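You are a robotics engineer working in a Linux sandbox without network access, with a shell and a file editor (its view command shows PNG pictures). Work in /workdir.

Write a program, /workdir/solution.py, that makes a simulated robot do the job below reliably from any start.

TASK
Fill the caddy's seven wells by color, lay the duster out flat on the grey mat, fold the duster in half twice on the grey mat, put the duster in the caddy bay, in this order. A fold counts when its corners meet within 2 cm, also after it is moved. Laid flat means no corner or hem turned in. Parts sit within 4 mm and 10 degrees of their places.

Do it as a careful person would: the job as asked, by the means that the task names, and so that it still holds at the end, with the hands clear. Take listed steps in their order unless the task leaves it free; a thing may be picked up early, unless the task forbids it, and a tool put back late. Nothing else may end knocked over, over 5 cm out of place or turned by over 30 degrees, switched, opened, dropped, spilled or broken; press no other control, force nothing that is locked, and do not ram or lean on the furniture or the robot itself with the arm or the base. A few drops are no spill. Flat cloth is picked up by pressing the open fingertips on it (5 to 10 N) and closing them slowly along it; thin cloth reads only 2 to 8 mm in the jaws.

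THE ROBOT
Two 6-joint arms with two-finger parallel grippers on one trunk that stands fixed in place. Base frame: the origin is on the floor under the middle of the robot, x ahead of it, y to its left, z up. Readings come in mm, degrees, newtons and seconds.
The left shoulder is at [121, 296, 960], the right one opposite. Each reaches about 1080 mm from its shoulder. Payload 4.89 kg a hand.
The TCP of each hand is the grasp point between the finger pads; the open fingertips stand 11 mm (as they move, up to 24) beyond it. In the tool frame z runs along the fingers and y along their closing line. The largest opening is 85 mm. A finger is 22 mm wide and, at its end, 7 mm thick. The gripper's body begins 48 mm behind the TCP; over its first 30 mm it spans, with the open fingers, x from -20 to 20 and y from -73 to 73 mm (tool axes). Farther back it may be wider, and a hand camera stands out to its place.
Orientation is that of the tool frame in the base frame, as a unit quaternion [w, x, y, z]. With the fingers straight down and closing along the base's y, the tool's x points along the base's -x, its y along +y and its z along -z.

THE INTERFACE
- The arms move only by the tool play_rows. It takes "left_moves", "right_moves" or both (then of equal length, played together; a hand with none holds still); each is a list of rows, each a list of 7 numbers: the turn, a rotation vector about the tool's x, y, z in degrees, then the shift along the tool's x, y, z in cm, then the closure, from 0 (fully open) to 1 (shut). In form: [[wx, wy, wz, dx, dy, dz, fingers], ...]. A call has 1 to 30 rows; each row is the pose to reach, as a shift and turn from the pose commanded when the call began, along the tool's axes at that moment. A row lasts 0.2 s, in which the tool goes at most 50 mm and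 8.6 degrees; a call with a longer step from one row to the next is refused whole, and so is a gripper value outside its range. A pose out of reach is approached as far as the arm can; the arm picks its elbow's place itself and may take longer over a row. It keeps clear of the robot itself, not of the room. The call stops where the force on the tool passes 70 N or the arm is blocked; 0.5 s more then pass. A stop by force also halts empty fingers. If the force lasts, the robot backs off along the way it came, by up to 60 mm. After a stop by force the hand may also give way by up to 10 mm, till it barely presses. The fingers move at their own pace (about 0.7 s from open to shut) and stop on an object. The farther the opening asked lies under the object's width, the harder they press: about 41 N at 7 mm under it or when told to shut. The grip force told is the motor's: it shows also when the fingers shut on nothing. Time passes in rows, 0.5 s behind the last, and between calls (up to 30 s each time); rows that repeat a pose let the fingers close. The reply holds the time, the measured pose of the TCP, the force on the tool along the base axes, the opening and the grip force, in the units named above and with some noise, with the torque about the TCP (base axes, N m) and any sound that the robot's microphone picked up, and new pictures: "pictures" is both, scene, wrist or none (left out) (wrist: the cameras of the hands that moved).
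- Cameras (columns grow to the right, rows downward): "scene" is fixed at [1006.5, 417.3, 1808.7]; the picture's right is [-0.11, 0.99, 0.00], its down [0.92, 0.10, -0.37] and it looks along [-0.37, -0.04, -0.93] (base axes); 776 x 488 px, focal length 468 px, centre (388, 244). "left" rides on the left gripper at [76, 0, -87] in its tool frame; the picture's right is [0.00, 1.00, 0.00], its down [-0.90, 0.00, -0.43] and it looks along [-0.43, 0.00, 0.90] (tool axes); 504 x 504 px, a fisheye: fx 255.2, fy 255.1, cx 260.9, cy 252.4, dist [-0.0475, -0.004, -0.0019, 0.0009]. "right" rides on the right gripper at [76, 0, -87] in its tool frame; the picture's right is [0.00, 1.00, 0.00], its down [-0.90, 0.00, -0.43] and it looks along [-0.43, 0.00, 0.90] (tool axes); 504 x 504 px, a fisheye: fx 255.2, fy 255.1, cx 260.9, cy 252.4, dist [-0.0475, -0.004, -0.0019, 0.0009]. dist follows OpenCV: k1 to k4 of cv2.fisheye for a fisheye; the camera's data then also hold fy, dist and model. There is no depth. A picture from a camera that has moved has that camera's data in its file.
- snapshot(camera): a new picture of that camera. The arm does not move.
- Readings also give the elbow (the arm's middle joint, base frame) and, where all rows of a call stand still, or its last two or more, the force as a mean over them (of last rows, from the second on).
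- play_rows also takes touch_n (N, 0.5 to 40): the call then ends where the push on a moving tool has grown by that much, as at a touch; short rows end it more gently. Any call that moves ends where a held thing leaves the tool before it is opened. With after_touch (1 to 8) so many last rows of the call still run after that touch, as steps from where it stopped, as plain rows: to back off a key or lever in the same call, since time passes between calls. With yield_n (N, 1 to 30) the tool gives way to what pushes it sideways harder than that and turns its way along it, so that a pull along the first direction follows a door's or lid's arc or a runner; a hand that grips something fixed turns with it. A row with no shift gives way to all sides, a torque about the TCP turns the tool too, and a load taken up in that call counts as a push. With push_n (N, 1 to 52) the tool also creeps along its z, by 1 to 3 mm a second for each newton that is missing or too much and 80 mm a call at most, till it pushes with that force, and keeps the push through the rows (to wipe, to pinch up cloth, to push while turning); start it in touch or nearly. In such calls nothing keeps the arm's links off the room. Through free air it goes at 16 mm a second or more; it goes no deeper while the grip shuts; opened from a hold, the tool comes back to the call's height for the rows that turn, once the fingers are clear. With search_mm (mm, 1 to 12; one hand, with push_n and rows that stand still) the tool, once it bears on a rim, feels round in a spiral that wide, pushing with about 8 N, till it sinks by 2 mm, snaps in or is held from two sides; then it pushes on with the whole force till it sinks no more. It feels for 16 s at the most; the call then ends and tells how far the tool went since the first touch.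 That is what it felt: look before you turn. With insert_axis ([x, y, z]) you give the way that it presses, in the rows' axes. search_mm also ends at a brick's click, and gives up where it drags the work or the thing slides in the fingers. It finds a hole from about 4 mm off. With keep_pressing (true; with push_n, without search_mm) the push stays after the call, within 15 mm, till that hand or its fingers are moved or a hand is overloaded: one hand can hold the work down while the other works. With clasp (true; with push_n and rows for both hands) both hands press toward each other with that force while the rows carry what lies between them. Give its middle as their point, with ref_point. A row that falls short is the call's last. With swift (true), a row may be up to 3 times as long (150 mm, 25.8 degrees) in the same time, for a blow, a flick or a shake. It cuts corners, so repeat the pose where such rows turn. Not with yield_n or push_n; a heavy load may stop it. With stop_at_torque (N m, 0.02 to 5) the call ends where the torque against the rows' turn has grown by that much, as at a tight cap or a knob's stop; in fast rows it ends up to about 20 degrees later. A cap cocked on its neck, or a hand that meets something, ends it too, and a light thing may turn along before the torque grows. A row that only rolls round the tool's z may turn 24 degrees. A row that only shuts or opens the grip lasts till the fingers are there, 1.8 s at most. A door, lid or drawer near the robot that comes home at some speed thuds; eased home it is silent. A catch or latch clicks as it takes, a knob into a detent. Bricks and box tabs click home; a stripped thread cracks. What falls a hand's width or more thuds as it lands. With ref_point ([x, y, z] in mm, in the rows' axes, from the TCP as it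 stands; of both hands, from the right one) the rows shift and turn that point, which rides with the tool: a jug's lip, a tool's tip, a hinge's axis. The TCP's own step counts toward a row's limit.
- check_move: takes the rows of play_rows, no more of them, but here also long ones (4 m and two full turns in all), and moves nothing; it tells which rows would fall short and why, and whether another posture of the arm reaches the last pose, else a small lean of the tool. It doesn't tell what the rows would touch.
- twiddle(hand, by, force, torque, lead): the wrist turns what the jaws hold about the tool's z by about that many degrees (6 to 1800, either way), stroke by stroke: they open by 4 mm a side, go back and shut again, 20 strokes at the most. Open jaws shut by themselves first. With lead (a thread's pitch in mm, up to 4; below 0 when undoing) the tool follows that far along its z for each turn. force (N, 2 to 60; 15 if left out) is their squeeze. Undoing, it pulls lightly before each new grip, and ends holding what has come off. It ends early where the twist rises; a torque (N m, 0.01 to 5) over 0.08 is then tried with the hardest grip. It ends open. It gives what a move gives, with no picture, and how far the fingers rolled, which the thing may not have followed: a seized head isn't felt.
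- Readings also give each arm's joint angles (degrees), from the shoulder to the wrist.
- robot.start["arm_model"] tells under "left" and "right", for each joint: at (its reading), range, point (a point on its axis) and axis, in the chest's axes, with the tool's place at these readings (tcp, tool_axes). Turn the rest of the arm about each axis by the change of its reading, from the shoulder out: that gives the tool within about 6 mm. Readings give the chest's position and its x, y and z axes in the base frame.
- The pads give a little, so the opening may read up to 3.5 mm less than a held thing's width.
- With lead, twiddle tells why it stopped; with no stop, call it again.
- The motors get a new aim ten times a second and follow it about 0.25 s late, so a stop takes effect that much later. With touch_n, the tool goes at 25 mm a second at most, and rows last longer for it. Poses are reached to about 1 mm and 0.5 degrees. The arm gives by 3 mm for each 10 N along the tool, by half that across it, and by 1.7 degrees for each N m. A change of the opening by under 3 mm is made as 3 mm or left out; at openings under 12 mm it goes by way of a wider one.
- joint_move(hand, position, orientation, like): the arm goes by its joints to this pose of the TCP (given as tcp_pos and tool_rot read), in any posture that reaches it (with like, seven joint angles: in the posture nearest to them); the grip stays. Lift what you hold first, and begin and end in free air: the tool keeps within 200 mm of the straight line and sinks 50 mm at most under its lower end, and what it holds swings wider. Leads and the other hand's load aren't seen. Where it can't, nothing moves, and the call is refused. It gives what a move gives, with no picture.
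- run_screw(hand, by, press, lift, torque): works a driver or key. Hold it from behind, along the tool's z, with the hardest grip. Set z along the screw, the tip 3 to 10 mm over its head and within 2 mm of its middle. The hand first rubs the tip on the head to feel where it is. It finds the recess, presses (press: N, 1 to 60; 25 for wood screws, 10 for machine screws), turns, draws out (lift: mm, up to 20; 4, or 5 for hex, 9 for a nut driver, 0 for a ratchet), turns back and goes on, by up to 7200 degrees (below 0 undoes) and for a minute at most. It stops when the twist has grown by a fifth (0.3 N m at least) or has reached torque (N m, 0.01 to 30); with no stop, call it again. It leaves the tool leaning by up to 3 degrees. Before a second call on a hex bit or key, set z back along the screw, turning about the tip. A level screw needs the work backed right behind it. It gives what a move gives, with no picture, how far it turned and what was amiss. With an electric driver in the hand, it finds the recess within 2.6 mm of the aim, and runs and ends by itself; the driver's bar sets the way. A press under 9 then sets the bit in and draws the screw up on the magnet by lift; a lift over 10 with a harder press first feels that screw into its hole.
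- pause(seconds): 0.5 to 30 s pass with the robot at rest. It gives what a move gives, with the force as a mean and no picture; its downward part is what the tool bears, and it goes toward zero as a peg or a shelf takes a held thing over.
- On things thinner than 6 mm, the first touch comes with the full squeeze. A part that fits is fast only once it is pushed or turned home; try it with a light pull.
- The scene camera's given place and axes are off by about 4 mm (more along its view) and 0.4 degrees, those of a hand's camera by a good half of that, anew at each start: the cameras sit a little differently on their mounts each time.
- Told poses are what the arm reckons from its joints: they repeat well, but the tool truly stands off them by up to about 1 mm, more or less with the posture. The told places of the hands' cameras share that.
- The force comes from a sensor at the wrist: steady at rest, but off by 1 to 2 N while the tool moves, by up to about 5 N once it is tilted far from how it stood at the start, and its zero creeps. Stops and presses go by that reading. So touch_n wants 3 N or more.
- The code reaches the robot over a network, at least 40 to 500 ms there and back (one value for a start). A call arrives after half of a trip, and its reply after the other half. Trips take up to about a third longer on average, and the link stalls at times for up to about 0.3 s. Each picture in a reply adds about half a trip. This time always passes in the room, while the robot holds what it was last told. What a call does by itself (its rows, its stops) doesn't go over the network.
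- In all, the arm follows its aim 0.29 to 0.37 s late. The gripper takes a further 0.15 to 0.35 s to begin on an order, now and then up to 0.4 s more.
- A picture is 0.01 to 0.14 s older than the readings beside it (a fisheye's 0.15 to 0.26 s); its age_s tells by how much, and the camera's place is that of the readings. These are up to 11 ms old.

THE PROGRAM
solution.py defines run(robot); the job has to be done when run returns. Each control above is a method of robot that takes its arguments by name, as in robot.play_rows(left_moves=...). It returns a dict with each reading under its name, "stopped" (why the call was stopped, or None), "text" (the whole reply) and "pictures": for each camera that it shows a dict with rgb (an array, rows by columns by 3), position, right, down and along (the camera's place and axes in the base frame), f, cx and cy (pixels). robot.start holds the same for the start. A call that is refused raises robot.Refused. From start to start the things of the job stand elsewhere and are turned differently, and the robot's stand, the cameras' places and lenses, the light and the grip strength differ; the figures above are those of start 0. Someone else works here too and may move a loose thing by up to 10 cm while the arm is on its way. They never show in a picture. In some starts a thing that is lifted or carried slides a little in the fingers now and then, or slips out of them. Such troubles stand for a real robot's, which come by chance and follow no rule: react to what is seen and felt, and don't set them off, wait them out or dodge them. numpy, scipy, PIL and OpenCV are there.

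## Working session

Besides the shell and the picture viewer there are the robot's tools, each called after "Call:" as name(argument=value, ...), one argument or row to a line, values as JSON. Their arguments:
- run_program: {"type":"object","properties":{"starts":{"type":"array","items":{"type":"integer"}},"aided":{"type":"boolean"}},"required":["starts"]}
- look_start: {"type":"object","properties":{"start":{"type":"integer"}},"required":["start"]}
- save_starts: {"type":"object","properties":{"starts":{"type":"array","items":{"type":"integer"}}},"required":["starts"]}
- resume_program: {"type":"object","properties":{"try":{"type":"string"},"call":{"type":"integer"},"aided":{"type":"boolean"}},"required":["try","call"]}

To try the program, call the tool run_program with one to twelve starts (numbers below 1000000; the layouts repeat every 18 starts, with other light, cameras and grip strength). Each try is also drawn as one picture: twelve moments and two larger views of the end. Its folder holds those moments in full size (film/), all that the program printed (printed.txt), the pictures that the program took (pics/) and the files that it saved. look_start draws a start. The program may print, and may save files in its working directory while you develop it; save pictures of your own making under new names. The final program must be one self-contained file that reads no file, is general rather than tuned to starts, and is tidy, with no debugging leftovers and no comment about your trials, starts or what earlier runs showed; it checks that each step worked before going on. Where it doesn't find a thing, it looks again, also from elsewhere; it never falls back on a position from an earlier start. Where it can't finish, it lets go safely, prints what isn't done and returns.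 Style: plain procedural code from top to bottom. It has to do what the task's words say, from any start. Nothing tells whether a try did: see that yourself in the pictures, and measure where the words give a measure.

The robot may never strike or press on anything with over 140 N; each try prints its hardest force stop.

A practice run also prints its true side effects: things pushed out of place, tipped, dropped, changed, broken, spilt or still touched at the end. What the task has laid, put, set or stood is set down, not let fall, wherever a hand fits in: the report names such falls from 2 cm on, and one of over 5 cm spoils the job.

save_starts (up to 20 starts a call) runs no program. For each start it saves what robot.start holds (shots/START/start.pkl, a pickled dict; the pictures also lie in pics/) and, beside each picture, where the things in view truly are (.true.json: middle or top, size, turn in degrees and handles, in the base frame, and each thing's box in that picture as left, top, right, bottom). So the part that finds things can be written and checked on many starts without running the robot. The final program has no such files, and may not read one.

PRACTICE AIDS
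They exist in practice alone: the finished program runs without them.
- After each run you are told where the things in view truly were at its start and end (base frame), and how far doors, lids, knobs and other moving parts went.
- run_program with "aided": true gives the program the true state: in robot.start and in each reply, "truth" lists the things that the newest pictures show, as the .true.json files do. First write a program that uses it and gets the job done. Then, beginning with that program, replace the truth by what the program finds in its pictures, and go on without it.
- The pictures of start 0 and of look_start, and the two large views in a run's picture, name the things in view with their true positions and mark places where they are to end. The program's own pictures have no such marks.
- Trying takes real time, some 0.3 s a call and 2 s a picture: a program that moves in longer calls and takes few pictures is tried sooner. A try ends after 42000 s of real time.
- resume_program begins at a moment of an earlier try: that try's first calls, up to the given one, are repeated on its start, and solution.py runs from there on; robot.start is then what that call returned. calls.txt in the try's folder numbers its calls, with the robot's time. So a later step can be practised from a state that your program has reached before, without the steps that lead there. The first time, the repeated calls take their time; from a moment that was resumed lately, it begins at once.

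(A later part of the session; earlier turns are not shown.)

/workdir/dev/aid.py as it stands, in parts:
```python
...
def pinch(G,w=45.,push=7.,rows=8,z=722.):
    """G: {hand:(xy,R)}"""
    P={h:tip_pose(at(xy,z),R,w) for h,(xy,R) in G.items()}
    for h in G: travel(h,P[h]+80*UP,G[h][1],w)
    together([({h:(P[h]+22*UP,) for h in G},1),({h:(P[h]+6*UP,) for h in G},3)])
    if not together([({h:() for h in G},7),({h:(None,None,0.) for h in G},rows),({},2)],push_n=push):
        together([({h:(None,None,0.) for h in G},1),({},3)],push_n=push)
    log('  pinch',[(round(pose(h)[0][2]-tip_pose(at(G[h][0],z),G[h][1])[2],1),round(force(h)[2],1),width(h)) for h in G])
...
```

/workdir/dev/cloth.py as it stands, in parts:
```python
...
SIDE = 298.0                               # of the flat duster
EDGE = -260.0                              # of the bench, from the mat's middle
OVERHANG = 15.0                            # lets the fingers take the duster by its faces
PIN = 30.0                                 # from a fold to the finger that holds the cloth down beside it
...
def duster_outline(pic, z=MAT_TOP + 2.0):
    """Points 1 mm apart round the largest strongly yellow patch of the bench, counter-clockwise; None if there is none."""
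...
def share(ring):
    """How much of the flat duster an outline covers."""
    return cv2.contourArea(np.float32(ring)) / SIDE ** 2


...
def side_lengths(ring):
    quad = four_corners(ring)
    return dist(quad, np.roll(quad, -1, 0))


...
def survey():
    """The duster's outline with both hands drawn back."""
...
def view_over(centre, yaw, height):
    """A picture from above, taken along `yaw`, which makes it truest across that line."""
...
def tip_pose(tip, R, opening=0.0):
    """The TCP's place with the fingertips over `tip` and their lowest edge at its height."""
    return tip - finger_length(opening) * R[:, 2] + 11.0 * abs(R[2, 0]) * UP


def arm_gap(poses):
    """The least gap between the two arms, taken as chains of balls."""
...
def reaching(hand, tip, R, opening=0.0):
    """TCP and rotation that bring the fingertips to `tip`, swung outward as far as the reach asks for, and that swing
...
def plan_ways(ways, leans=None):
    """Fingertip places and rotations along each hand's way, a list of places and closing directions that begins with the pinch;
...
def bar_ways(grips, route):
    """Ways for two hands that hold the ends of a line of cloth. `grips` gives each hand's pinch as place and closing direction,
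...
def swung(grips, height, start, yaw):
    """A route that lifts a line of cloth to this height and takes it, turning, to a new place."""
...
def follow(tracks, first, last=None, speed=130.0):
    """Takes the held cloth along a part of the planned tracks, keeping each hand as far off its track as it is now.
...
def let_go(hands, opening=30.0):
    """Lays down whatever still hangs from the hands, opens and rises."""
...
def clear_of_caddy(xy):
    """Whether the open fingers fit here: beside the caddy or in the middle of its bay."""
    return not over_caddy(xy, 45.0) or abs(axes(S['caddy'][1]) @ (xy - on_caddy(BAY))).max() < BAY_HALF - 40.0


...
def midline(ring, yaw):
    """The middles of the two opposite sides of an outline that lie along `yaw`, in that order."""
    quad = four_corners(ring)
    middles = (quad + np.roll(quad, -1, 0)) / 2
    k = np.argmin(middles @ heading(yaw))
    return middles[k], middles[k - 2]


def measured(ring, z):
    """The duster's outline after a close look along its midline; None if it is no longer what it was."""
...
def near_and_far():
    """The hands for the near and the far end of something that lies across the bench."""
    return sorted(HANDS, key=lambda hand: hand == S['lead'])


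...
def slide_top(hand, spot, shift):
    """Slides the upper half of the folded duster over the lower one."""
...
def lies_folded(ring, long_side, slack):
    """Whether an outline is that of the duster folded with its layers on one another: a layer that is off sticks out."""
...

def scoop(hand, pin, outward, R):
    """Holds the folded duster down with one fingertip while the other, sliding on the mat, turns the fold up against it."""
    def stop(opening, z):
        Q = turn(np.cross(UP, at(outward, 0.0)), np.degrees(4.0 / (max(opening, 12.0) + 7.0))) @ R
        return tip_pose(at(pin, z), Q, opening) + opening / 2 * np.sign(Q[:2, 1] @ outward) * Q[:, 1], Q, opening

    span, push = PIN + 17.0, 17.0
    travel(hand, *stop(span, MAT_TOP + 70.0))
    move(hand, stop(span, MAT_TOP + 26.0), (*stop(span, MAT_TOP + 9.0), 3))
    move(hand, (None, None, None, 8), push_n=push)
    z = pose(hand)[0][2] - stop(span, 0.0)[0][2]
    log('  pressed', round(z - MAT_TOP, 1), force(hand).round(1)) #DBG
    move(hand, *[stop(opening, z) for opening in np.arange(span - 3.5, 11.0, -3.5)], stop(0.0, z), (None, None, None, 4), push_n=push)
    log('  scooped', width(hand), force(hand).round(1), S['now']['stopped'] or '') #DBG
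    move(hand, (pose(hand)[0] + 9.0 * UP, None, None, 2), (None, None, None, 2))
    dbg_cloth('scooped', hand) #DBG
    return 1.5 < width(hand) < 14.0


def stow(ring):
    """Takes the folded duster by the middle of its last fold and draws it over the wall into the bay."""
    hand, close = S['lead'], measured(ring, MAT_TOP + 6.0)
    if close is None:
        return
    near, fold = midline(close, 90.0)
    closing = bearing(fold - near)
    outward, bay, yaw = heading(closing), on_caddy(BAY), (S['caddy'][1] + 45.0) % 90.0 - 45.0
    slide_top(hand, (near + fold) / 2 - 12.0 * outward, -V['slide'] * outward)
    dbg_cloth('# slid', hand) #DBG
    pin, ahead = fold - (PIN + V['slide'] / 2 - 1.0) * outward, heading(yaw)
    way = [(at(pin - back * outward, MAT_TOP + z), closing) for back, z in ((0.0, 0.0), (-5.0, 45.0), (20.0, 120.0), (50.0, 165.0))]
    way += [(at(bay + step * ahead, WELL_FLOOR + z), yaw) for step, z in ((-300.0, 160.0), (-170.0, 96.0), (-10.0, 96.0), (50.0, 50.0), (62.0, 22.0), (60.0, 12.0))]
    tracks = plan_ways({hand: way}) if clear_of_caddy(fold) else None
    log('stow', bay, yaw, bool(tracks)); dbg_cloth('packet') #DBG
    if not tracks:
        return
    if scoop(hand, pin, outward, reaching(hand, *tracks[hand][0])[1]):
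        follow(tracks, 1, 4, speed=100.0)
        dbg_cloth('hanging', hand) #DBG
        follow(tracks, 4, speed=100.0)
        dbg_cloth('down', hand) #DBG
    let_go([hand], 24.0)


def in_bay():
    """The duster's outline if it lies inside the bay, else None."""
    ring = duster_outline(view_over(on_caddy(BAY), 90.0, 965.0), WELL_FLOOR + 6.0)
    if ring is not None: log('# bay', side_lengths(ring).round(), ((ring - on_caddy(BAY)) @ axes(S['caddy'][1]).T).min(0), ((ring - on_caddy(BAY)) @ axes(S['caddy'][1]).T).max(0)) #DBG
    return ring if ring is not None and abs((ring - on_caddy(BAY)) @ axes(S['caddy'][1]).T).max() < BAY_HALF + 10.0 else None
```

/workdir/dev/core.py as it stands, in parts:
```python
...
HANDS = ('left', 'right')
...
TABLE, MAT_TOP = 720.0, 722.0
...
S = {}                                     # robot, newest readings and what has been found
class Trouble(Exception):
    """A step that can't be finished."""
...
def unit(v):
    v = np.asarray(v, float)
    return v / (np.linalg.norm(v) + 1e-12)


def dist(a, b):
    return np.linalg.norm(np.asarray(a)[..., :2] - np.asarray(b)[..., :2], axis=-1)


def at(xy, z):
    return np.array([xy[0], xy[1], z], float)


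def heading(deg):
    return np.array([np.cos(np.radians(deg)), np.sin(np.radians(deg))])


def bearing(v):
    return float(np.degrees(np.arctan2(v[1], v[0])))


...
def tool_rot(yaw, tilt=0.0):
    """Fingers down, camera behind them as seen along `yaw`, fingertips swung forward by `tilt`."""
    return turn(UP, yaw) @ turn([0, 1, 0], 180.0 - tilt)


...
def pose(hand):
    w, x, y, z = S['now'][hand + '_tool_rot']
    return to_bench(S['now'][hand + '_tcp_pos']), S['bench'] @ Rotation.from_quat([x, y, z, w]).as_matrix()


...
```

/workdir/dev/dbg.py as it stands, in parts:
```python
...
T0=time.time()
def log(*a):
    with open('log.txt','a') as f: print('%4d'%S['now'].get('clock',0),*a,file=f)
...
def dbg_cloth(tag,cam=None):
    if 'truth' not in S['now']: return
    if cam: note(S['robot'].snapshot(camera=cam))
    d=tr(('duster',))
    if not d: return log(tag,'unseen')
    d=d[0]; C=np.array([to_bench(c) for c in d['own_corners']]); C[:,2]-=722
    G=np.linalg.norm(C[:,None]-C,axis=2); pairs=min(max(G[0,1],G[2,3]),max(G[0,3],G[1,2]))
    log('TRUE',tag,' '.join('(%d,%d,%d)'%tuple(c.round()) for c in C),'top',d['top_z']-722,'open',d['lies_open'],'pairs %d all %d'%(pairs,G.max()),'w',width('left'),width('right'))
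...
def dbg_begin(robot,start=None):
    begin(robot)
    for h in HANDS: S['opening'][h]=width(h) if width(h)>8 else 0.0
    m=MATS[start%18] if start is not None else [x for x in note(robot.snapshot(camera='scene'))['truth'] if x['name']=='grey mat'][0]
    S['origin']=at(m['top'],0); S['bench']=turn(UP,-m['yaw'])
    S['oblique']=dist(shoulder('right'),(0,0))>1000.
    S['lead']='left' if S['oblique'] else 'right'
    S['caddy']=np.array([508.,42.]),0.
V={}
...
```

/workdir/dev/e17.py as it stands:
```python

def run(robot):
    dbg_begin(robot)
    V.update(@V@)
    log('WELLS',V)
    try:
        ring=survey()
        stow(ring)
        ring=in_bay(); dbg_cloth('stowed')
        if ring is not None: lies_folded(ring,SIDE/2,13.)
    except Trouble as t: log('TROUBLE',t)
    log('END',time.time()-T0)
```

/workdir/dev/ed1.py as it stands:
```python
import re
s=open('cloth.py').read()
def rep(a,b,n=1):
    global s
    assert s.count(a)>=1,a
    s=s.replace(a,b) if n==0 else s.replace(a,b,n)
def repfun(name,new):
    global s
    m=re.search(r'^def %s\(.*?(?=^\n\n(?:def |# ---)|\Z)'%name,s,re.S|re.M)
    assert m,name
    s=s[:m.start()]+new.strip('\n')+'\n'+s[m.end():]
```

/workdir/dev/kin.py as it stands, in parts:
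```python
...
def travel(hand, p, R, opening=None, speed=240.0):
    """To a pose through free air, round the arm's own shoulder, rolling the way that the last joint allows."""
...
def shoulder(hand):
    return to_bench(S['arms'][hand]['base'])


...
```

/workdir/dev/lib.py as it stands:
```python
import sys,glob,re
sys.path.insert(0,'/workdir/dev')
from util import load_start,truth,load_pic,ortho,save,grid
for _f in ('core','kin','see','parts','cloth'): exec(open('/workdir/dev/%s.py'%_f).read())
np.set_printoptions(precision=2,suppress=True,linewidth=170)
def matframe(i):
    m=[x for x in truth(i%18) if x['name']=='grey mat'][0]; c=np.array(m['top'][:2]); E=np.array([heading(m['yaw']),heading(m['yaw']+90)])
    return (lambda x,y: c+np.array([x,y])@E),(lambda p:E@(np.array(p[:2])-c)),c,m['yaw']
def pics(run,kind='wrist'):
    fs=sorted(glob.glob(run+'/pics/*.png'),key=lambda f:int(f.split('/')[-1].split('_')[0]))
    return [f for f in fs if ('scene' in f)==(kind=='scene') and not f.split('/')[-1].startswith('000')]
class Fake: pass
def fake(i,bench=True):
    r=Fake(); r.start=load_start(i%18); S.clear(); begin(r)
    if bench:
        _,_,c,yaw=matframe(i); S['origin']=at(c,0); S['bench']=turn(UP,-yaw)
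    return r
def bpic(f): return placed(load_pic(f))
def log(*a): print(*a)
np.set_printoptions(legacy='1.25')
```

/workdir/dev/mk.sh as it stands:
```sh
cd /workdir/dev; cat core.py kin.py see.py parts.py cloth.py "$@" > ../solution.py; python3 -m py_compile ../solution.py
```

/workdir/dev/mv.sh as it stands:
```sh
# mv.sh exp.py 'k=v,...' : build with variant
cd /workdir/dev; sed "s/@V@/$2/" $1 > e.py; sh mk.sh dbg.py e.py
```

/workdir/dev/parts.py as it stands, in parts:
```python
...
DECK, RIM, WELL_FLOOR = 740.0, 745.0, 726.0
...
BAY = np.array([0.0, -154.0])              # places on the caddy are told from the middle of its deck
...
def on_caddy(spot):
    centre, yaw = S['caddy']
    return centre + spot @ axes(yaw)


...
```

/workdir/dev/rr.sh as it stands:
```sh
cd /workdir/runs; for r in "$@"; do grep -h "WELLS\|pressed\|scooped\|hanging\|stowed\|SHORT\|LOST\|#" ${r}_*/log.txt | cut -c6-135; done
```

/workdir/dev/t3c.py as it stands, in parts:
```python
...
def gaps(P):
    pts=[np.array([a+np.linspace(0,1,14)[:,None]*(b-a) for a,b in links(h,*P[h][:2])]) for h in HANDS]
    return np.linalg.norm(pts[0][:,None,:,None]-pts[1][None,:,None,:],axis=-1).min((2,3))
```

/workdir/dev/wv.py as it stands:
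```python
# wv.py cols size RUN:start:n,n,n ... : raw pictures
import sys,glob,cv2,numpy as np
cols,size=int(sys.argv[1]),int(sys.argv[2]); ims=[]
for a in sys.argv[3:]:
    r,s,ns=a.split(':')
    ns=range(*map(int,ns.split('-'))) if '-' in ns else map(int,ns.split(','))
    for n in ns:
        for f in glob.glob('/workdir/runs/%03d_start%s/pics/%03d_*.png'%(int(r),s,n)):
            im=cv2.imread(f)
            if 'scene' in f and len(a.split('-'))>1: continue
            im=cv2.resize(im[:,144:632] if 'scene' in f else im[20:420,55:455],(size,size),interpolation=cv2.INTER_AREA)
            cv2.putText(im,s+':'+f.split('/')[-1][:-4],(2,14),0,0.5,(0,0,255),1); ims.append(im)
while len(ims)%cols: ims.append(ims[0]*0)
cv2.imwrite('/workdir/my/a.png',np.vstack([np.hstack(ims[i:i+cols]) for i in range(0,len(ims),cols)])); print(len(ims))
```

```bash
cd /workdir/dev; ls ../runs/130_*/pics | grep png; cat ../runs/130_*/log.txt | cut -c1-150; python3 wv.py 3 450 130:129:$(ls ../runs/130_*/pics | grep 'right.png' | cut -c1-3 | tr '\n' ',' | sed 's/,$//')
```

```text
113_scene.png
114_scene.png
115_scene.png
118_right.png
126_right.png
133_right.png
135_right.png
139_right.png
146_right.png
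 229 WELLS {'slide': 26.0}
 229 TRUE survey (-15,-207,3) (-9,-203,3) (-17,-204,10) (-19,-204,2) top 20.0 open 0.27 pairs 8 all 10 w 16.3 15.6
 243 close 0.249 [147.3 148.5 150.7 149. ] [[129, -207], [128, -59], [-21, -56], [-20, -207]]
 255 TRUE # slid (-14,-210,2) (-9,-209,3) (-13,-224,11) (-20,-204,1) top 21.0 open 0.27 pairs 17 all 23 w 16.3 85.1
 255 stow [ 508. -112.] 0.0 True
 255 TRUE packet (-14,-210,2) (-9,-209,3) (-13,-224,11) (-20,-204,1) top 21.0 open 0.27 pairs 17 all 23 w 16.3 85.1
 262   pressed 3.0 [-0.2  2.6 16.5]
 266   scooped 12.2 [ 1.3 12.1 15.2] 
 268 TRUE scooped (-14,-217,2) (-9,-216,3) (-15,-223,9) (-20,-205,1) top 19.0 open 0.24 pairs 13 all 20 w 16.3 11.8
 271 TRUE hanging (-14,-150,29) (-6,-168,42) (-2,-187,41) (-5,-112,34) top 179.0 open 0.08 pairs 39 all 75 w 16.3 11.8
 280 TRUE down (361,-128,9) (363,-135,35) (450,-55,15) (447,-51,5) top 63.0 open 0.25 pairs 26 all 122 w 16.3 8.4
 296 # bay [127. 176. 153. 255.] [-162.16  -52.95] [87. 71.]
 296 TRUE stowed (361,-128,8) (363,-135,35) (449,-55,15) (447,-51,5) top 63.0 open 0.26 pairs 27 all 122 w 16.3 0.0
 296 END 165.70540928840637
6
```

View /workdir/my/a.png

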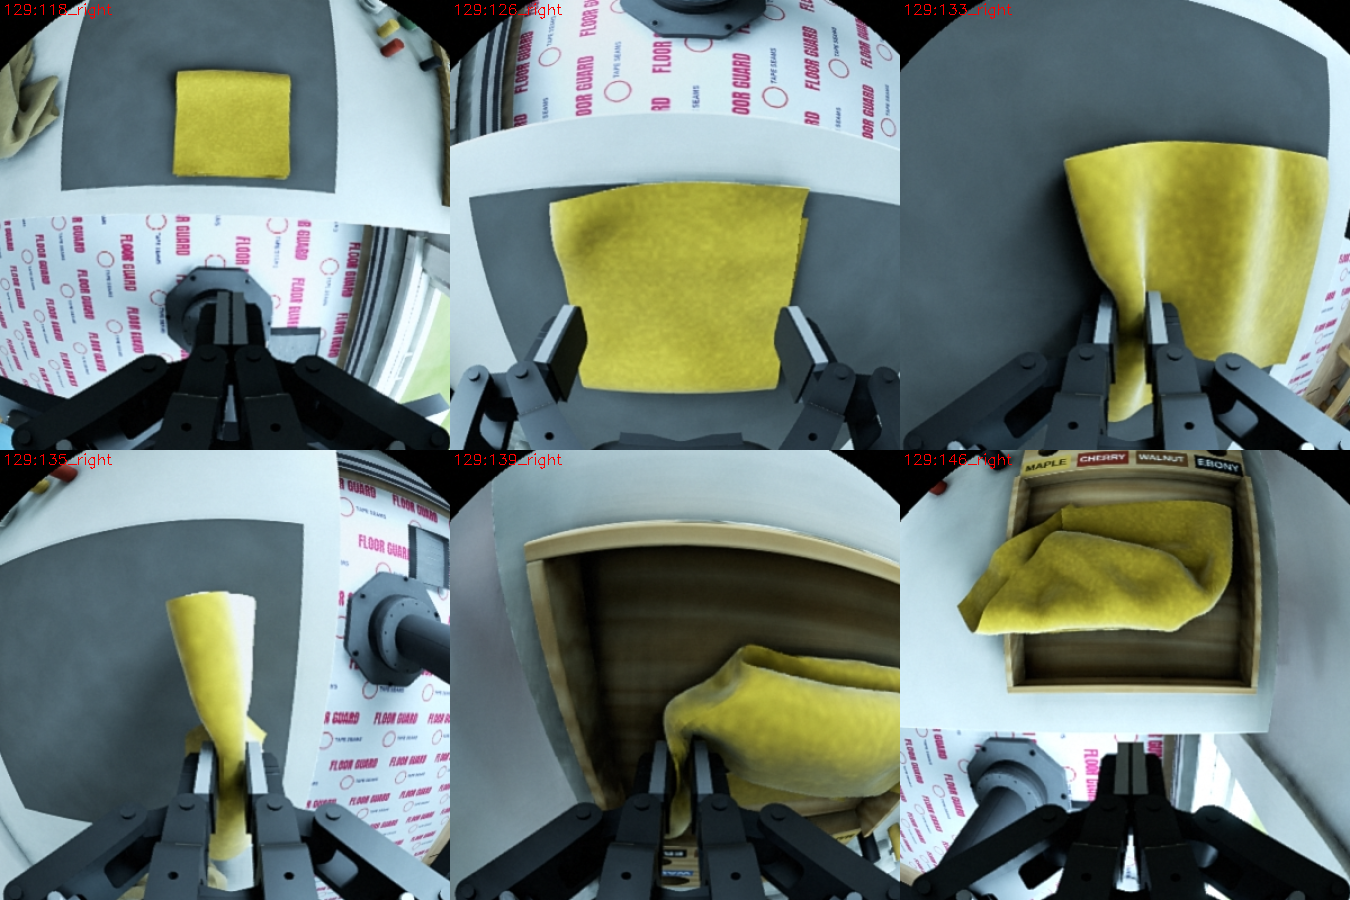

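```bash
cd /workdir/dev; cat > /tmp/e.py <<'EOF'
exec(open('ed1.py').read())
rep('''def scoop(hand, pin, outward, R):
    """Holds the folded duster down with one fingertip while the other, sliding on the mat, turns the fold up against it."""
''','''def roll_fold(hand, near, fold):
    """A pinch at a fold rucks the upper half, so the fold is first rolled till the cloth's midline lies on top, in the middle
    of the pinch. Tells the packet's midline, from its loose end to the fold."""
    lead = 0.0
    for _ in range(4):
        outward = unit(fold - near)
        slide_top(hand, fold - 80.0 * outward, -V.get('gain', 2.4) * (PIN / 2 - lead) * outward)
        ring = duster_outline(view_over((near + fold) / 2, bearing(outward) + 90.0, 1020.0), MAT_TOP + 5.0)
        if ring is None:
            break
        near, fold = midline(ring, bearing(outward))
        lead = dist(near, fold) - SIDE / 2
        dbg_cloth('# slid %.1f %s' % (lead, side_lengths(ring).round())) #DBG
        if abs(lead - PIN / 2) < 4.0:
            break
    return near, fold


def scoop(hand, pin, outward, R):
    """Holds the folded duster down with one fingertip while the other, sliding on the mat, turns the fold up against it."""
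''')
rep('''    near, fold = midline(close, 90.0)
    closing = bearing(fold - near)
''','''    near, fold = roll_fold(hand, *midline(close, 90.0))
    closing = bearing(fold - near)
''')
rep('''    slide_top(hand, (near + fold) / 2 - 12.0 * outward, -V['slide'] * outward)
    dbg_cloth('# slid', hand) #DBG
    pin, ahead = fold - (PIN + V['slide'] / 2 - 1.0) * outward, heading(yaw)
''','''    pin, ahead = fold - np.clip(2.0 * dist(near, fold) - SIDE, 26.0, 36.0) * outward, heading(yaw)
''')
rep("span, push = PIN + 17.0, 17.0","span, push = PIN + 20.0, 17.0")
rep("(50.0, 50.0), (62.0, 22.0), (60.0, 12.0)","(44.0, 50.0), (56.0, 22.0), (54.0, 12.0)")
open('cloth.py','w').write(s)
EOF
python3 /tmp/e.py; sh mv.sh e17.py 'gain=2.4'
```

```text
(no output)
```

Call:
resume_program(
  try="116_start129",
  call=85,
  aided=true,
)

```text
start 129: the program ran to its end; ended at 335 s after 47 calls; force stops 0; side effects: none; picture: runs/132_start129/film.png
truly, at the start (base frame, mm): paint pot middle [931.0, -249.0, 746.0], turned -151.0 degrees; paint pot middle [926.0, -325.0, 746.0], turned 73.0 degrees; paint pot middle [1018.0, -252.0, 746.0], turned 13.0 degrees; wax stick middle [869.0, -263.0, 745.0], turned -116.0 degrees; wax stick middle [827.0, -264.0, 745.0], turned -18.0 degrees; wax stick middle [1026.0, -364.0, 745.0], turned 45.0 degrees; wax stick middle [830.0, -346.0, 745.0], turned -105.0 degrees; duster middle [654.0, -272.0, 735.0], its own corners [[638.0, -208.0, 721.0], [557.0, -256.0, 721.0], [773.0, -309.0, 721.0], [727.0, -180.0, 722.0]], 32% lying open; grey mat top [798.0, 25.0, 722.0], turned -90.0 degrees; caddy bay top [686.0, -483.0, 726.0], turned -90.0 degrees
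truly, at the end (base frame, mm): paint pot middle [931.0, -249.0, 746.0], turned -151.0 degrees; paint pot middle [926.0, -325.0, 746.0], turned 73.0 degrees; paint pot middle [1018.0, -252.0, 746.0], turned 13.0 degrees; wax stick middle [869.0, -263.0, 745.0], turned -116.0 degrees; wax stick middle [827.0, -264.0, 745.0], turned -18.0 degrees; wax stick middle [1026.0, -364.0, 745.0], turned 45.0 degrees; wax stick middle [830.0, -346.0, 745.0], turned -105.0 degrees; duster middle [680.0, -436.0, 741.0], its own corners [[582.0, -331.0, 723.0], [662.0, -320.0, 721.0], [774.0, -397.0, 734.0], [770.0, -442.0, 727.0]], 36% lying open; grey mat top [798.0, 25.0, 722.0], turned -90.0 degrees; caddy bay top [686.0, -483.0, 726.0], turned -90.0 degrees; touch-up caddy middle [748.0, -483.0, 738.0], turned -90.0 degrees
```

Call:
resume_program(
  try="116_start134",
  call=121,
  aided=true,
)

```text
start 134: the program ran to its end; ended at 432 s after 47 calls; force stops 0; side effects: none; picture: runs/133_start134/film.png
truly, at the start (base frame, mm): paint pot middle [954.0, 484.0, 746.0], turned 107.0 degrees; paint pot middle [877.0, 432.0, 746.0], turned 144.0 degrees; paint pot middle [829.0, 476.0, 746.0], turned -65.0 degrees; wax stick middle [841.0, 364.0, 745.0], turned 125.0 degrees; wax stick middle [800.0, 432.0, 745.0], turned -42.0 degrees; wax stick middle [1023.0, 472.0, 745.0], turned 164.0 degrees; wax stick middle [812.0, 393.0, 745.0], turned -44.0 degrees; duster middle [708.0, 234.0, 736.0], its own corners [[627.0, 238.0, 721.0], [631.0, 159.0, 721.0], [794.0, 302.0, 721.0], [736.0, 354.0, 722.0]], 32% lying open; grey mat top [582.0, 547.0, 722.0], turned -45.0 degrees; caddy bay top [862.0, 108.0, 726.0], turned -45.0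 degrees; work shorts middle [310.0, 776.0, 746.0], its own corners (two of the hem, then the upper outer ends) [[384.0, 811.0, 721.0], [265.0, 680.0, 721.0], [314.0, 787.0, 741.0], [342.0, 773.0, 748.0]], the middle of its top edge [389.0, 798.0, 744.0], 21% lying open
truly, at the end (base frame, mm): paint pot middle [954.0, 484.0, 746.0], turned 107.0 degrees; paint pot middle [877.0, 432.0, 746.0], turned 144.0 degrees; paint pot middle [829.0, 476.0, 746.0], turned -65.0 degrees; wax stick middle [841.0, 364.0, 745.0], turned 125.0 degrees; wax stick middle [800.0, 432.0, 745.0], turned -42.0 degrees; wax stick middle [1023.0, 472.0, 745.0], turned 164.0 degrees; wax stick middle [812.0, 393.0, 745.0], turned -44.0 degrees; duster middle [829.0, 140.0, 742.0], its own corners [[853.0, 232.0, 727.0], [764.0, 238.0, 721.0], [680.0, 135.0, 724.0], [900.0, 197.0, 730.0]], 36% lying open; grey mat top [582.0, 547.0, 722.0], turned -45.0 degrees; caddy bay top [862.0, 108.0, 726.0], turned -45.0 degrees; touch-up caddy middle [906.0, 152.0, 738.0], turned -45.0 degrees
```

```bash
cd /workdir/dev; sh rr.sh $(ls ../runs | tail -2 | cut -c1-3)
```

```text
WELLS {'gain': 2.4}
TRUE # slid 5.8 [140. 150. 154. 160.] (-14,-211,2) (-9,-209,3) (-10,-238,5) (-20,-204,1) top 23.0 open 0.28 pairs 29 all 35 w 16.3
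TRUE # slid 10.9 [136. 149. 154. 171.] (-11,-229,0) (-9,-228,1) (-7,-258,1) (-19,-204,1) top 25.0 open 0.28 pairs 30 all 55 w 16.3
TRUE # slid 15.7 [135. 151. 155. 179.] (-10,-231,-1) (-9,-235,0) (-5,-263,2) (-19,-204,1) top 22.0 open 0.28 pairs 28 all 60 w 16.
  pressed 3.4 [-0.4  0.4 17.5]
  scooped 4.9 [-1.2 10.8 15.7] 
TRUE scooped (-11,-238,-1) (-9,-240,-1) (-8,-262,3) (-20,-209,1) top 30.0 open 0.25 pairs 30 all 54 w 16.3 1.9
TRUE hanging (12,-195,1) (10,-198,2) (-2,-204,16) (-3,-160,43) top 178.0 open 0.12 pairs 51 all 57 w 16.3 1.9
# bay [ 90. 192. 247. 245.] [-145.87 -114.95] [77.99 91.59]
TRUE stowed (356,-216,1) (345,-136,-1) (422,-24,12) (467,-28,5) top 51.0 open 0.36 pairs 80 all 218 w 16.3 0.0
WELLS {'gain': 2.4}
TRUE # slid 8.9 [159. 153. 157. 141.] (49,-235,-1) (48,-222,2) (52,-205,2) (47,-199,1) top 24.0 open 0.27 pairs 13 all 35 w 0.0 16
TRUE # slid 9.6 [156. 155. 162. 139.] (54,-246,-1) (49,-228,0) (52,-205,2) (47,-199,1) top 24.0 open 0.27 pairs 18 all 47 w 0.0 16
TRUE # slid 12.3 [154. 158. 170. 136.] (57,-255,-1) (49,-232,-1) (52,-205,2) (47,-199,1) top 23.0 open 0.29 pairs 23 all 56 w 0.0 
  pressed 2.9 [-2.2  1.6 15.7]
  scooped 6.5 [-1.6 10.7 15.5] 
TRUE scooped (52,-265,-2) (46,-245,0) (50,-218,1) (45,-211,1) top 28.0 open 0.27 pairs 20 all 54 w 1.9 16.0
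TRUE hanging (54,-182,14) (62,-191,2) (91,-166,1) (59,-142,48) top 178.0 open 0.13 pairs 52 all 67 w 1.9 16.0
# bay [205.  99. 215. 203.] [-149.62 -110.  ] [79.99 89.47]
TRUE stowed (414,-31,5) (347,-90,-1) (361,-222,2) (472,-23,8) top 53.0 open 0.36 pairs 132 all 228 w 0.0 16.0
```

```bash
cd /workdir/dev; cat > /tmp/e.py <<'EOF'
exec(open('ed1.py').read())
repfun('roll_fold','')
repfun('slide_top','')
s=re.sub(r'\n{4,}','\n\n\n',s)
rep("span, push = PIN + 20.0, 17.0","span, push = PIN + 17.0, 17.0")
repfun('stow','''
def carry_folded(ring, facing, route):
    """Takes the folded duster by the middle of its last fold, which is on the side `facing`, and draws it along a route:
    places of the fingertips, each with the bearing that the fold's outward direction has there."""
    hand, (loose, fold) = S['lead'], midline(ring, facing)
    closing = bearing(fold - loose)
    outward = heading(closing)
    pin = fold - PIN * outward
    way = [(at(pin - back * outward, MAT_TOP + z), closing) for back, z in ((0.0, 0.0), (-5.0, 45.0), (20.0, 120.0), (50.0, 170.0))]
    tracks = plan_ways({hand: way + route}) if clear_of_caddy(fold) else None
    log('carry', bool(tracks)); dbg_cloth('packet') #DBG
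    if tracks:
        if scoop(hand, pin, outward, reaching(hand, *tracks[hand][0])[1]):
            follow(tracks, 1, 4, speed=100.0)
            dbg_cloth('hanging', hand) #DBG
            follow(tracks, 4, speed=100.0)
            dbg_cloth('down', hand) #DBG
        let_go([hand], 24.0)


def turn_over(ring):
    """Lays the folded duster on its other side, the fold toward the caddy. A pinch draws the fold a little into the upper half;
    this way the next one draws it back."""
    stops = (-110.0, 178.0), (-100.0, 150.0), (-10.0, 95.0), (95.0, 50.0), (122.0, 22.0), (120.0, 12.0)
    carry_folded(ring, 90.0, [(at([x, -100.0], MAT_TOP + z), 180.0) for x, z in stops])


def stow(ring):
    """Draws the folded duster over the wall into the bay."""
    yaw = (S['caddy'][1] + 45.0) % 90.0 - 45.0
    stops = (-300.0, 160.0), (-170.0, 96.0), (-10.0, 96.0), (46.0, 50.0), (58.0, 22.0), (56.0, 12.0)
    carry_folded(ring, 0.0, [(at(on_caddy(BAY) + step * heading(yaw), WELL_FLOOR + z), yaw) for step, z in stops])
''')
open('cloth.py','w').write(s)
EOF
python3 /tmp/e.py; cat > e17.py <<'EOF'

def run(robot):
    dbg_begin(robot)
    V.update(@V@)
    log('WELLS',V)
    try:
        turn_over(measured(survey(),MAT_TOP+6.))
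        ring=survey(); dbg_cloth('# turned')
        if share(ring)>.33: raise Trouble('nopacket')
        stow(measured(ring,MAT_TOP+6.))
        ring=in_bay(); dbg_cloth('stowed')
        if ring is not None: lies_folded(ring,SIDE/2,13.)
    except Trouble as t: log('TROUBLE',t)
    log('END',time.time()-T0)
EOF
sh mv.sh e17.py 'a=1'
```

```text
(no output)
```

Call:
resume_program(
  try="116_start129",
  call=85,
  aided=true,
)

```text
start 129: the program ran to its end; ended at 327 s after 42 calls; force stops 0; side effects: none; picture: runs/134_start129/film.png
truly, at the start (base frame, mm): paint pot middle [931.0, -249.0, 746.0], turned -151.0 degrees; paint pot middle [926.0, -325.0, 746.0], turned 73.0 degrees; paint pot middle [1018.0, -252.0, 746.0], turned 13.0 degrees; wax stick middle [869.0, -263.0, 745.0], turned -116.0 degrees; wax stick middle [827.0, -264.0, 745.0], turned -18.0 degrees; wax stick middle [1026.0, -364.0, 745.0], turned 45.0 degrees; wax stick middle [830.0, -346.0, 745.0], turned -105.0 degrees; duster middle [654.0, -272.0, 735.0], its own corners [[638.0, -208.0, 721.0], [557.0, -256.0, 721.0], [773.0, -309.0, 721.0], [727.0, -180.0, 722.0]], 32% lying open; grey mat top [798.0, 25.0, 722.0], turned -90.0 degrees; caddy bay top [686.0, -483.0, 726.0], turned -90.0 degrees
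truly, at the end (base frame, mm): paint pot middle [931.0, -249.0, 746.0], turned -151.0 degrees; paint pot middle [926.0, -325.0, 746.0], turned 73.0 degrees; paint pot middle [1018.0, -252.0, 746.0], turned 13.0 degrees; wax stick middle [869.0, -263.0, 745.0], turned -116.0 degrees; wax stick middle [827.0, -264.0, 745.0], turned -18.0 degrees; wax stick middle [1026.0, -364.0, 745.0], turned 45.0 degrees; wax stick middle [830.0, -346.0, 745.0], turned -105.0 degrees; duster middle [680.0, -499.0, 730.0], its own corners [[607.0, -411.0, 727.0], [617.0, -449.0, 727.0], [634.0, -457.0, 726.0], [607.0, -414.0, 727.0]], 29% lying open; grey mat top [798.0, 25.0, 722.0], turned -90.0 degrees; caddy bay top [686.0, -483.0, 726.0], turned -90.0 degrees; touch-up caddy middle [748.0, -483.0, 738.0], turned -90.0 degrees
```

Call:
resume_program(
  try="116_start134",
  call=121,
  aided=true,
)

```text
start 134: the program ran to its end; ended at 431 s after 44 calls; force stops 0; side effects: none; picture: runs/135_start134/film.png
truly, at the start (base frame, mm): paint pot middle [954.0, 484.0, 746.0], turned 107.0 degrees; paint pot middle [877.0, 432.0, 746.0], turned 144.0 degrees; paint pot middle [829.0, 476.0, 746.0], turned -65.0 degrees; wax stick middle [841.0, 364.0, 745.0], turned 125.0 degrees; wax stick middle [800.0, 432.0, 745.0], turned -42.0 degrees; wax stick middle [1023.0, 472.0, 745.0], turned 164.0 degrees; wax stick middle [812.0, 393.0, 745.0], turned -44.0 degrees; duster middle [708.0, 234.0, 736.0], its own corners [[627.0, 238.0, 721.0], [631.0, 159.0, 721.0], [794.0, 302.0, 721.0], [736.0, 354.0, 722.0]], 32% lying open; grey mat top [582.0, 547.0, 722.0], turned -45.0 degrees; caddy bay top [862.0, 108.0, 726.0], turned -45.0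 degrees; work shorts middle [310.0, 776.0, 746.0], its own corners (two of the hem, then the upper outer ends) [[384.0, 811.0, 721.0], [265.0, 680.0, 721.0], [314.0, 787.0, 741.0], [342.0, 773.0, 748.0]], the middle of its top edge [389.0, 798.0, 744.0], 21% lying open
truly, at the end (base frame, mm): paint pot middle [954.0, 484.0, 746.0], turned 107.0 degrees; paint pot middle [877.0, 432.0, 746.0], turned 144.0 degrees; paint pot middle [829.0, 476.0, 746.0], turned -65.0 degrees; wax stick middle [841.0, 364.0, 745.0], turned 125.0 degrees; wax stick middle [800.0, 432.0, 745.0], turned -42.0 degrees; wax stick middle [1023.0, 472.0, 745.0], turned 164.0 degrees; wax stick middle [812.0, 393.0, 745.0], turned -44.0 degrees; duster middle [866.0, 109.0, 729.0], its own corners [[781.0, 89.0, 730.0], [779.0, 97.0, 729.0], [756.0, 125.0, 727.0], [758.0, 125.0, 734.0]], 29% lying open; grey mat top [582.0, 547.0, 722.0], turned -45.0 degrees; caddy bay top [862.0, 108.0, 726.0], turned -45.0 degrees; touch-up caddy middle [906.0, 152.0, 738.0], turned -45.0 degrees
```

```bash
cd /workdir/dev; sh rr.sh $(ls ../runs | tail -2 | cut -c1-3)
```

```text
WELLS {'a': 1}
  pressed 3.2 [ 2.9  1.7 17.1]
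  scooped 4.2 [-0.5 11.2 15.5] 
TRUE scooped (-16,-218,3) (-11,-210,3) (-19,-211,10) (-20,-214,1) top 20.0 open 0.24 pairs 9 all 10 w 16.3 3.0
TRUE hanging (-13,-142,19) (-8,-145,47) (-22,-162,53) (-11,-118,21) top 183.0 open 0.07 pairs 24 all 55 w 16.3 2.7
TRUE # turned (-25,-169,1) (9,-161,1) (23,-151,1) (-22,-172,1) top 24.0 open 0.29 pairs 17 all 51 w 16.3 24.3
  pressed 3.5 [ 3.1 -2.  16.1]
  scooped 2.7 [ 8.9 -1.9 14.8] 
TRUE scooped (-24,-169,1) (7,-162,1) (23,-151,0) (-21,-171,2) top 33.0 open 0.25 pairs 19 all 50 w 16.3 2.7
TRUE hanging (67,-168,32) (72,-163,64) (84,-154,68) (52,-170,36) top 196.0 open 0.06 pairs 15 all 47 w 16.3 2.7
# bay [157. 171. 162. 168.] [-79. -84.] [95.67 80.25]
TRUE stowed (436,-191,5) (474,-181,5) (482,-164,4) (439,-191,5) top 25.0 open 0.29 pairs 18 all 53 w 16.3 0.0
WELLS {'a': 1}
  pressed 2.8 [-0.4  2.5 17.1]
  scooped 2.7 [ 0.4 11.7 16.1] 
TRUE scooped (45,-199,4) (47,-200,3) (52,-206,1) (46,-200,1) top 21.0 open 0.22 pairs 7 all 10 w 2.7 16.0
TRUE hanging (49,-138,50) (54,-132,48) (55,-123,22) (71,-108,21) top 184.0 open 0.07 pairs 22 all 47 w 2.7 16.0
TRUE # turned (19,-176,3) (13,-172,3) (-21,-168,1) (-21,-167,7) top 17.0 open 0.28 pairs 7 all 41 w 23.9 16.0
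  pressed 2.5 [ 3.2 -5.9 15.9]
  scooped 6.1 [11.  -4.  15.6] 
TRUE scooped (18,-177,3) (9,-173,3) (-24,-168,1) (-26,-166,8) top 21.0 open 0.25 pairs 9 all 46 w 5.3 16.0
TRUE hanging (65,-163,47) (61,-163,44) (49,-158,15) (33,-151,21) top 183.0 open 0.06 pairs 18 all 42 w 5.3 16.0
# bay [152. 168. 155. 164.] [-89.   -75.99] [80.8  85.94]
TRUE stowed (465,-183,8) (457,-179,7) (421,-175,5) (423,-174,12) top 21.0 open 0.29 pairs 8 all 43 w 0.0 16.0
```

```bash
cd /workdir/dev; ls ../runs/135_*/pics | grep png | tr '\n' ' '; grep "down\|close" ../runs/135_*/log.txt | cut -c1-150; python3 wv.py 4 400 135:134:$(ls ../runs/135_*/pics | grep 'left.png' | cut -c1-3 | tr '\n' ',' | sed 's/,$//')
```

```text
157_scene.png 158_scene.png 159_scene.png 162_left.png 170_left.png 172_left.png 175_left.png 180_scene.png 184_left.png 193_left.png 195_left.png 199_left.png 205_left.png  339 close 0.246 [149.1 145.8 147.8 147. ] [[194, -202], [190, -53], [44, -56], [47, -204]]
 364 TRUE down (19,-176,3) (13,-172,3) (-21,-168,1) (-21,-167,8) top 31.0 open 0.27 pairs 7 all 41 w 2.7 16.0
 392 close 0.265 [143.3 160.3 150.7 160.9] [[139, -175], [141, -31], [-19, -25], [-22, -175]]
 418 TRUE down (465,-183,8) (457,-179,7) (421,-175,5) (423,-174,12) top 35.0 open 0.27 pairs 8 all 43 w 5.3 16.0
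12
```

View /workdir/my/a.png

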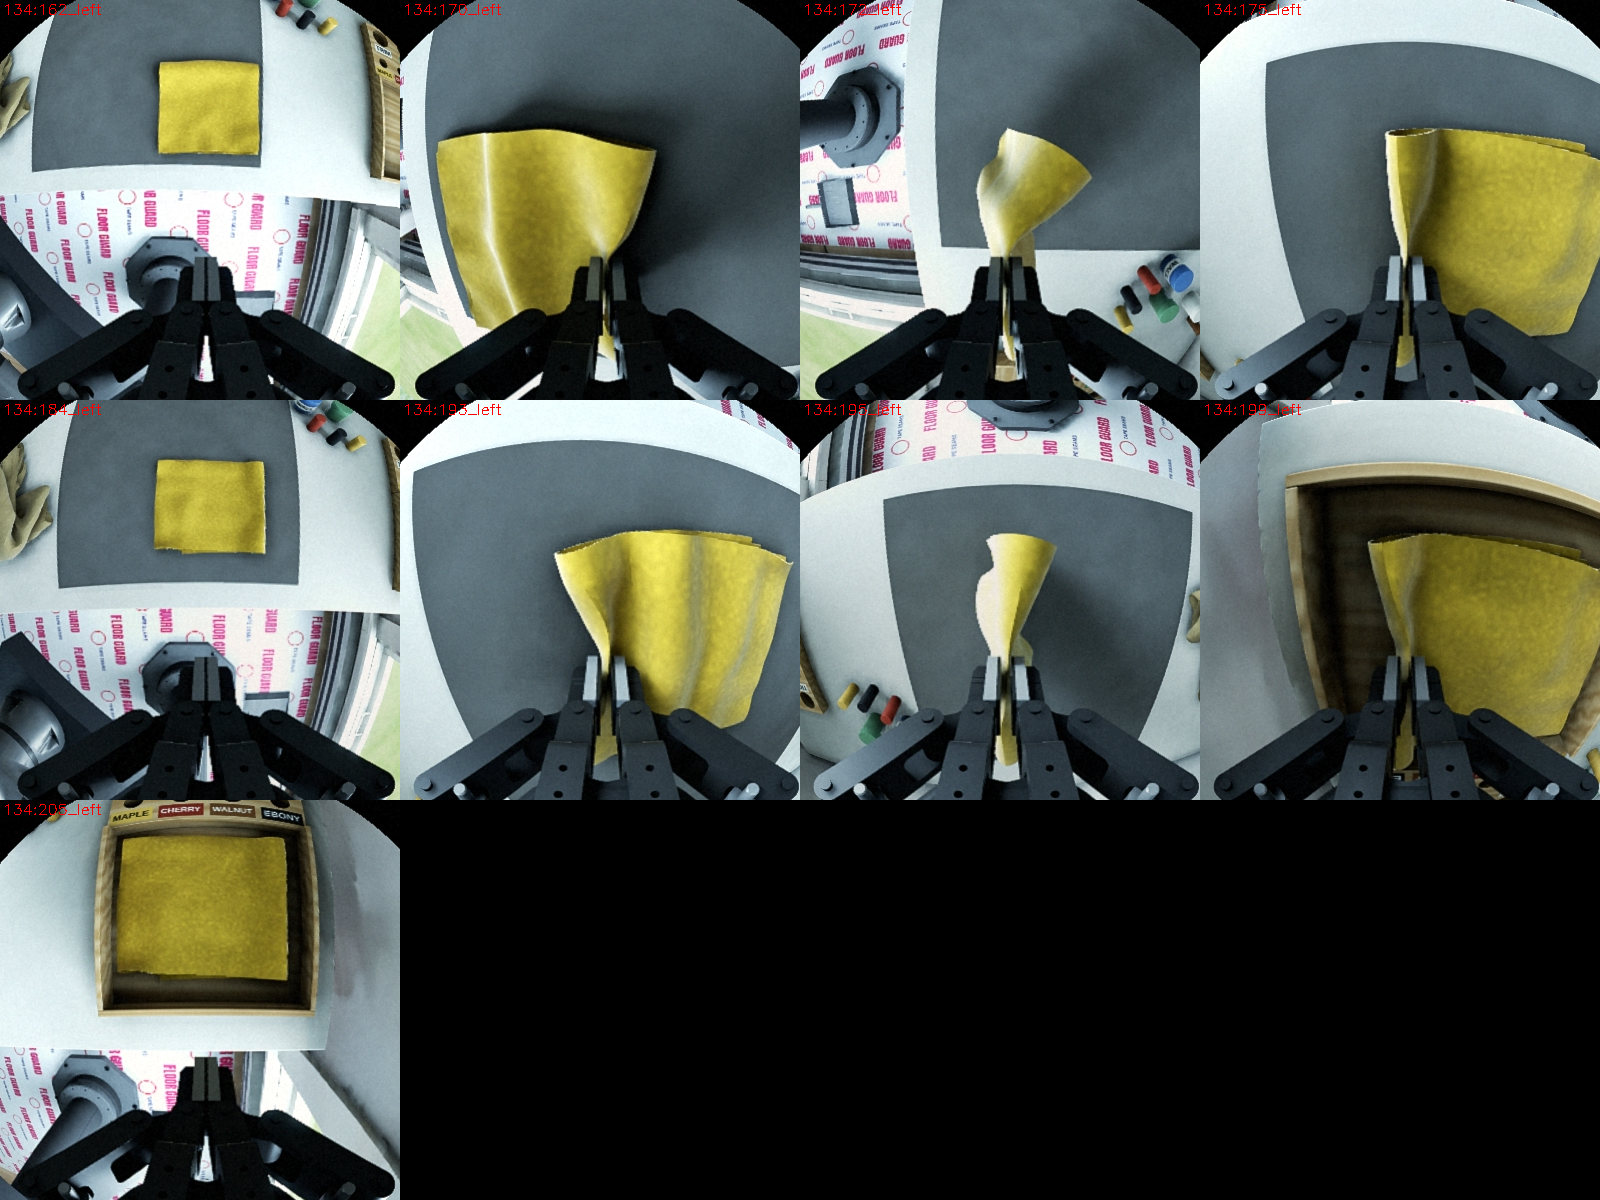

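```bash
cd /workdir/dev; grep -n "SHORT\|fold 1\|gathered\|NOPLAN" ../runs/116_start135/log.txt | cut -c1-220; for s in 126 129 132 133 134 136; do grep -h "over\|trailing\|packet" ../runs/116_start$s/log.txt | cut -c1-120; done; cat t19.py
```

```text
5:  20   gathered [(6.9, 2.1)] 
10:  57   gathered [(7.3, 2.1), (6.0, 2.1)] 
17: 121 fold 1 [  21.74 -173.24] [  5.83 118.87] mid [  21.74 -173.24] [  5.83 118.87] ironed [0. 1.]
19: 130 SHORT  ['ut of reach, approached as far as the arm can: row 10 (row 10: the arm would meet the other arm; short by 43.0 mm and 1.0 degrees)']
20: 131 SHORT  [' out of reach, approached as far as the arm can: row 1 (row 1: the arm would meet the other arm; short by 27.0 mm and 0.0 degrees)']
21: 137   gathered [(9.9, 0.0), (0.8, 0.0)] 
 278 # over [12. 15.]
 307   trailing [[39.7, -205.0], [190.5, -203.0]]
 338 TRUE packet (45,-206,2) (47,-204,1) (45,-203,1) (43,-204,11) top 15.0 open 0.27 pairs 9 all 10 w 0.0 15.9
 184 # over [19. 18.]
 213   trailing [[-20.0, -209.5], [128.0, -209.5]]
 242 TRUE packet (-15,-207,3) (-9,-203,3) (-17,-204,10) (-19,-204,2) top 20.0 open 0.27 pairs 8 all 10 w 16.3 0.0
 177 # over [16. 22.]
 205   trailing [[4.0, -205.0], [150.0, -193.0]]
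 236 TRUE packet (4,-201,1) (7,-202,1) (16,-213,1) (7,-209,4) top 16.0 open 0.26 pairs 10 all 16 w 16.1 0.0
 259 # over [14. 18.]
 287   trailing [[-29.0, -207.5], [117.5, -217.5]]
 316 TRUE packet (-30,-204,3) (-26,-202,2) (-23,-207,1) (-30,-203,1) top 18.0 open 0.26 pairs 5 all 8 w 15.9 0.0
 277 # over [11. 15.]
 306   trailing [[45.5, -203.5], [192.5, -204.0]]
 338 TRUE packet (47,-203,8) (48,-201,3) (52,-204,2) (47,-199,1) top 18.0 open 0.25 pairs 7 all 7 w 0.0 16.0
 175 # over [16. 18.]
 204   trailing [[-32.5, -193.0], [120.5, -201.5]]
 233 TRUE packet (-26,-194,1) (-23,-200,1) (-24,-198,10) (-30,-188,1) top 17.0 open 0.26 pairs 9 all 14 w 16.3 0.0
# pictures before and after first fold 1: RUN:start ...
from lib import *
import json
ims=[]
for a in sys.argv[1:]:
    r,s=map(int,a.split(':')); run='/workdir/runs/%03d_start%d'%(r,s); fake(s)
    fs=pics(run,'scene'); prev=None
    for f in fs:
        ring=duster_outline(bpic(f))
        if ring is None: continue
        if prev is not None and prev[1]>.9 and share(ring)<.6:
            n0,n1=[int(x.split('/')[-1].split('_')[0]) for x in (prev[0],f)]
            w=[x for x in pics(run) if n0<int(x.split('/')[-1].split('_')[0])<n1][0]
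            for p in (w,f):
                g=plan_grid((10,-45),(200,200),400/330)[::-1]
                im=np.nan_to_num(colours(bpic(p),g,724.))[:330,:330]
                y=im[...,:2].mean(-1); m=yellowness(im)>.3; lo,hi=np.percentile(y[m],[1,99]); 
                im=np.where(m[...,None],np.clip((y-lo)/(hi-lo)*200+40,0,255)[...,None]*[1,1,.5],im*.6).astype(np.uint8).copy()
                cv2.putText(im,a,(2,14),0,0.5,(255,0,0),1); ims.append(im)
            break
        prev=(f,share(ring))
while len(ims)%4: ims.append(ims[0]*0)
cv2.imwrite('/workdir/my/a.png',np.vstack([np.hstack(ims[i:i+4]) for i in range(0,len(ims),4)])[...,::-1])
```

```bash
cd /workdir/dev; cat > t21.py <<'EOF'
from lib import *
V={}
def setpose(h,p,R):
    S['now'][h+'_tcp_pos']=S['bench'].T@p+S['origin']; x,y,z,w=Rotation.from_matrix(S['bench'].T@R).as_quat(); S['now'][h+'_tool_rot']=[w,x,y,z]
def play(tracks,**o):
    n=max(map(len,tracks.values())); gaps=[]
    for i in range(n):
        for h,t in tracks.items(): setpose(h,*t[min(i,len(t)-1)][:2])
        gaps.append(arm_gap({h:pose(h) for h in HANDS}))
    print(list(tracks),np.round(gaps).astype(int).tolist()); return True
for st in (135,129,133,134):
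    fake(st); S['oblique']=st==134; S['lead']='left' if S['oblique'] else 'right'
    line=np.array([[21.74,-173.24],[5.83,118.87]]); along=unit(line[1]-line[0])
    grips = {hand: (end + inside * along, bearing(along) + 90.0) for hand, end, inside in zip(near_and_far(), line, (25.0, -25.0))}
    end = np.array([188.0 if S['oblique'] else 110.0, EDGE - OVERHANG + dist(*line) / 2])
    route = swung(grips, 165.0, end - [215.0, 0.0], -90.0 if S['lead'] == 'left' else 90.0)
    route += [(end - [back, 0.0], z, *route[-1][2:]) for back, z in ((210.0, 124.0), (105.0, 93.0), (20.0, 22.0), (0.0, 12.0))]
    tracks = plan_ways(bar_ways(grips, route))
    for order in (HANDS,HANDS[::-1]):
        print(st,order)
        for h in HANDS:
            yaw=130. if h=='left' else 90.; setpose(h,at(shoulder(h)[:2]+420*heading(yaw),1050.),tool_rot(yaw))
        for h in order:
            R=reaching(h,*tracks[h][0])[1]; travel(h,tip_pose(at(grips[h][0],MAT_TOP+70),R),R,43.)
EOF
python3 t21.py
```

```text
135 ('left', 'right')Traceback (most recent call last):
  File "/workdir/dev/t21.py", line 24, in <module>
    R=reaching(h,*tracks[h][0])[1]; travel(h,tip_pose(at(grips[h][0],MAT_TOP+70),R),R,43.)
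                                    ~~~~~~^^^^^^^^^^^^^^^^^^^^^^^^^^^^^^^^^^^^^^^^^^^^^^^^
  File "<string>", line 51, in travel
  File "<string>", line 139, in move
  File "<string>", line 131, in play
AttributeError: 'Fake' object has no attribute 'play_rows'
```

```bash
cd /workdir/dev; sed -i 's/^for st in (135/import lib; lib.play=play\nfor st in (135/' t21.py; python3 t21.py
```

```text
135 ('left', 'right')
['left'] [395, 382, 376, 376, 381, 389, 398, 406, 412, 415, 414, 410, 404, 395, 385, 374, 353, 321, 291, 263, 239]
['right'] [197, 156, 118, 83, 55, 36, 28, 15, -1, -3, 14, 44]
135 ('right', 'left')
['right'] [423, 428, 431, 431, 431, 431, 432, 434, 436, 437, 438, 440]
['left'] [431, 424, 421, 419, 418, 418, 418, 418, 419, 392, 359, 325, 291, 258, 227, 191, 155, 120, 89, 63, 44]
129 ('left', 'right')Traceback (most recent call last):
  File "/workdir/dev/t21.py", line 25, in <module>
    R=reaching(h,*tracks[h][0])[1]; travel(h,tip_pose(at(grips[h][0],MAT_TOP+70),R),R,43.)
                  ~~~~~~^^^
TypeError: 'NoneType' object is not subscriptable
```

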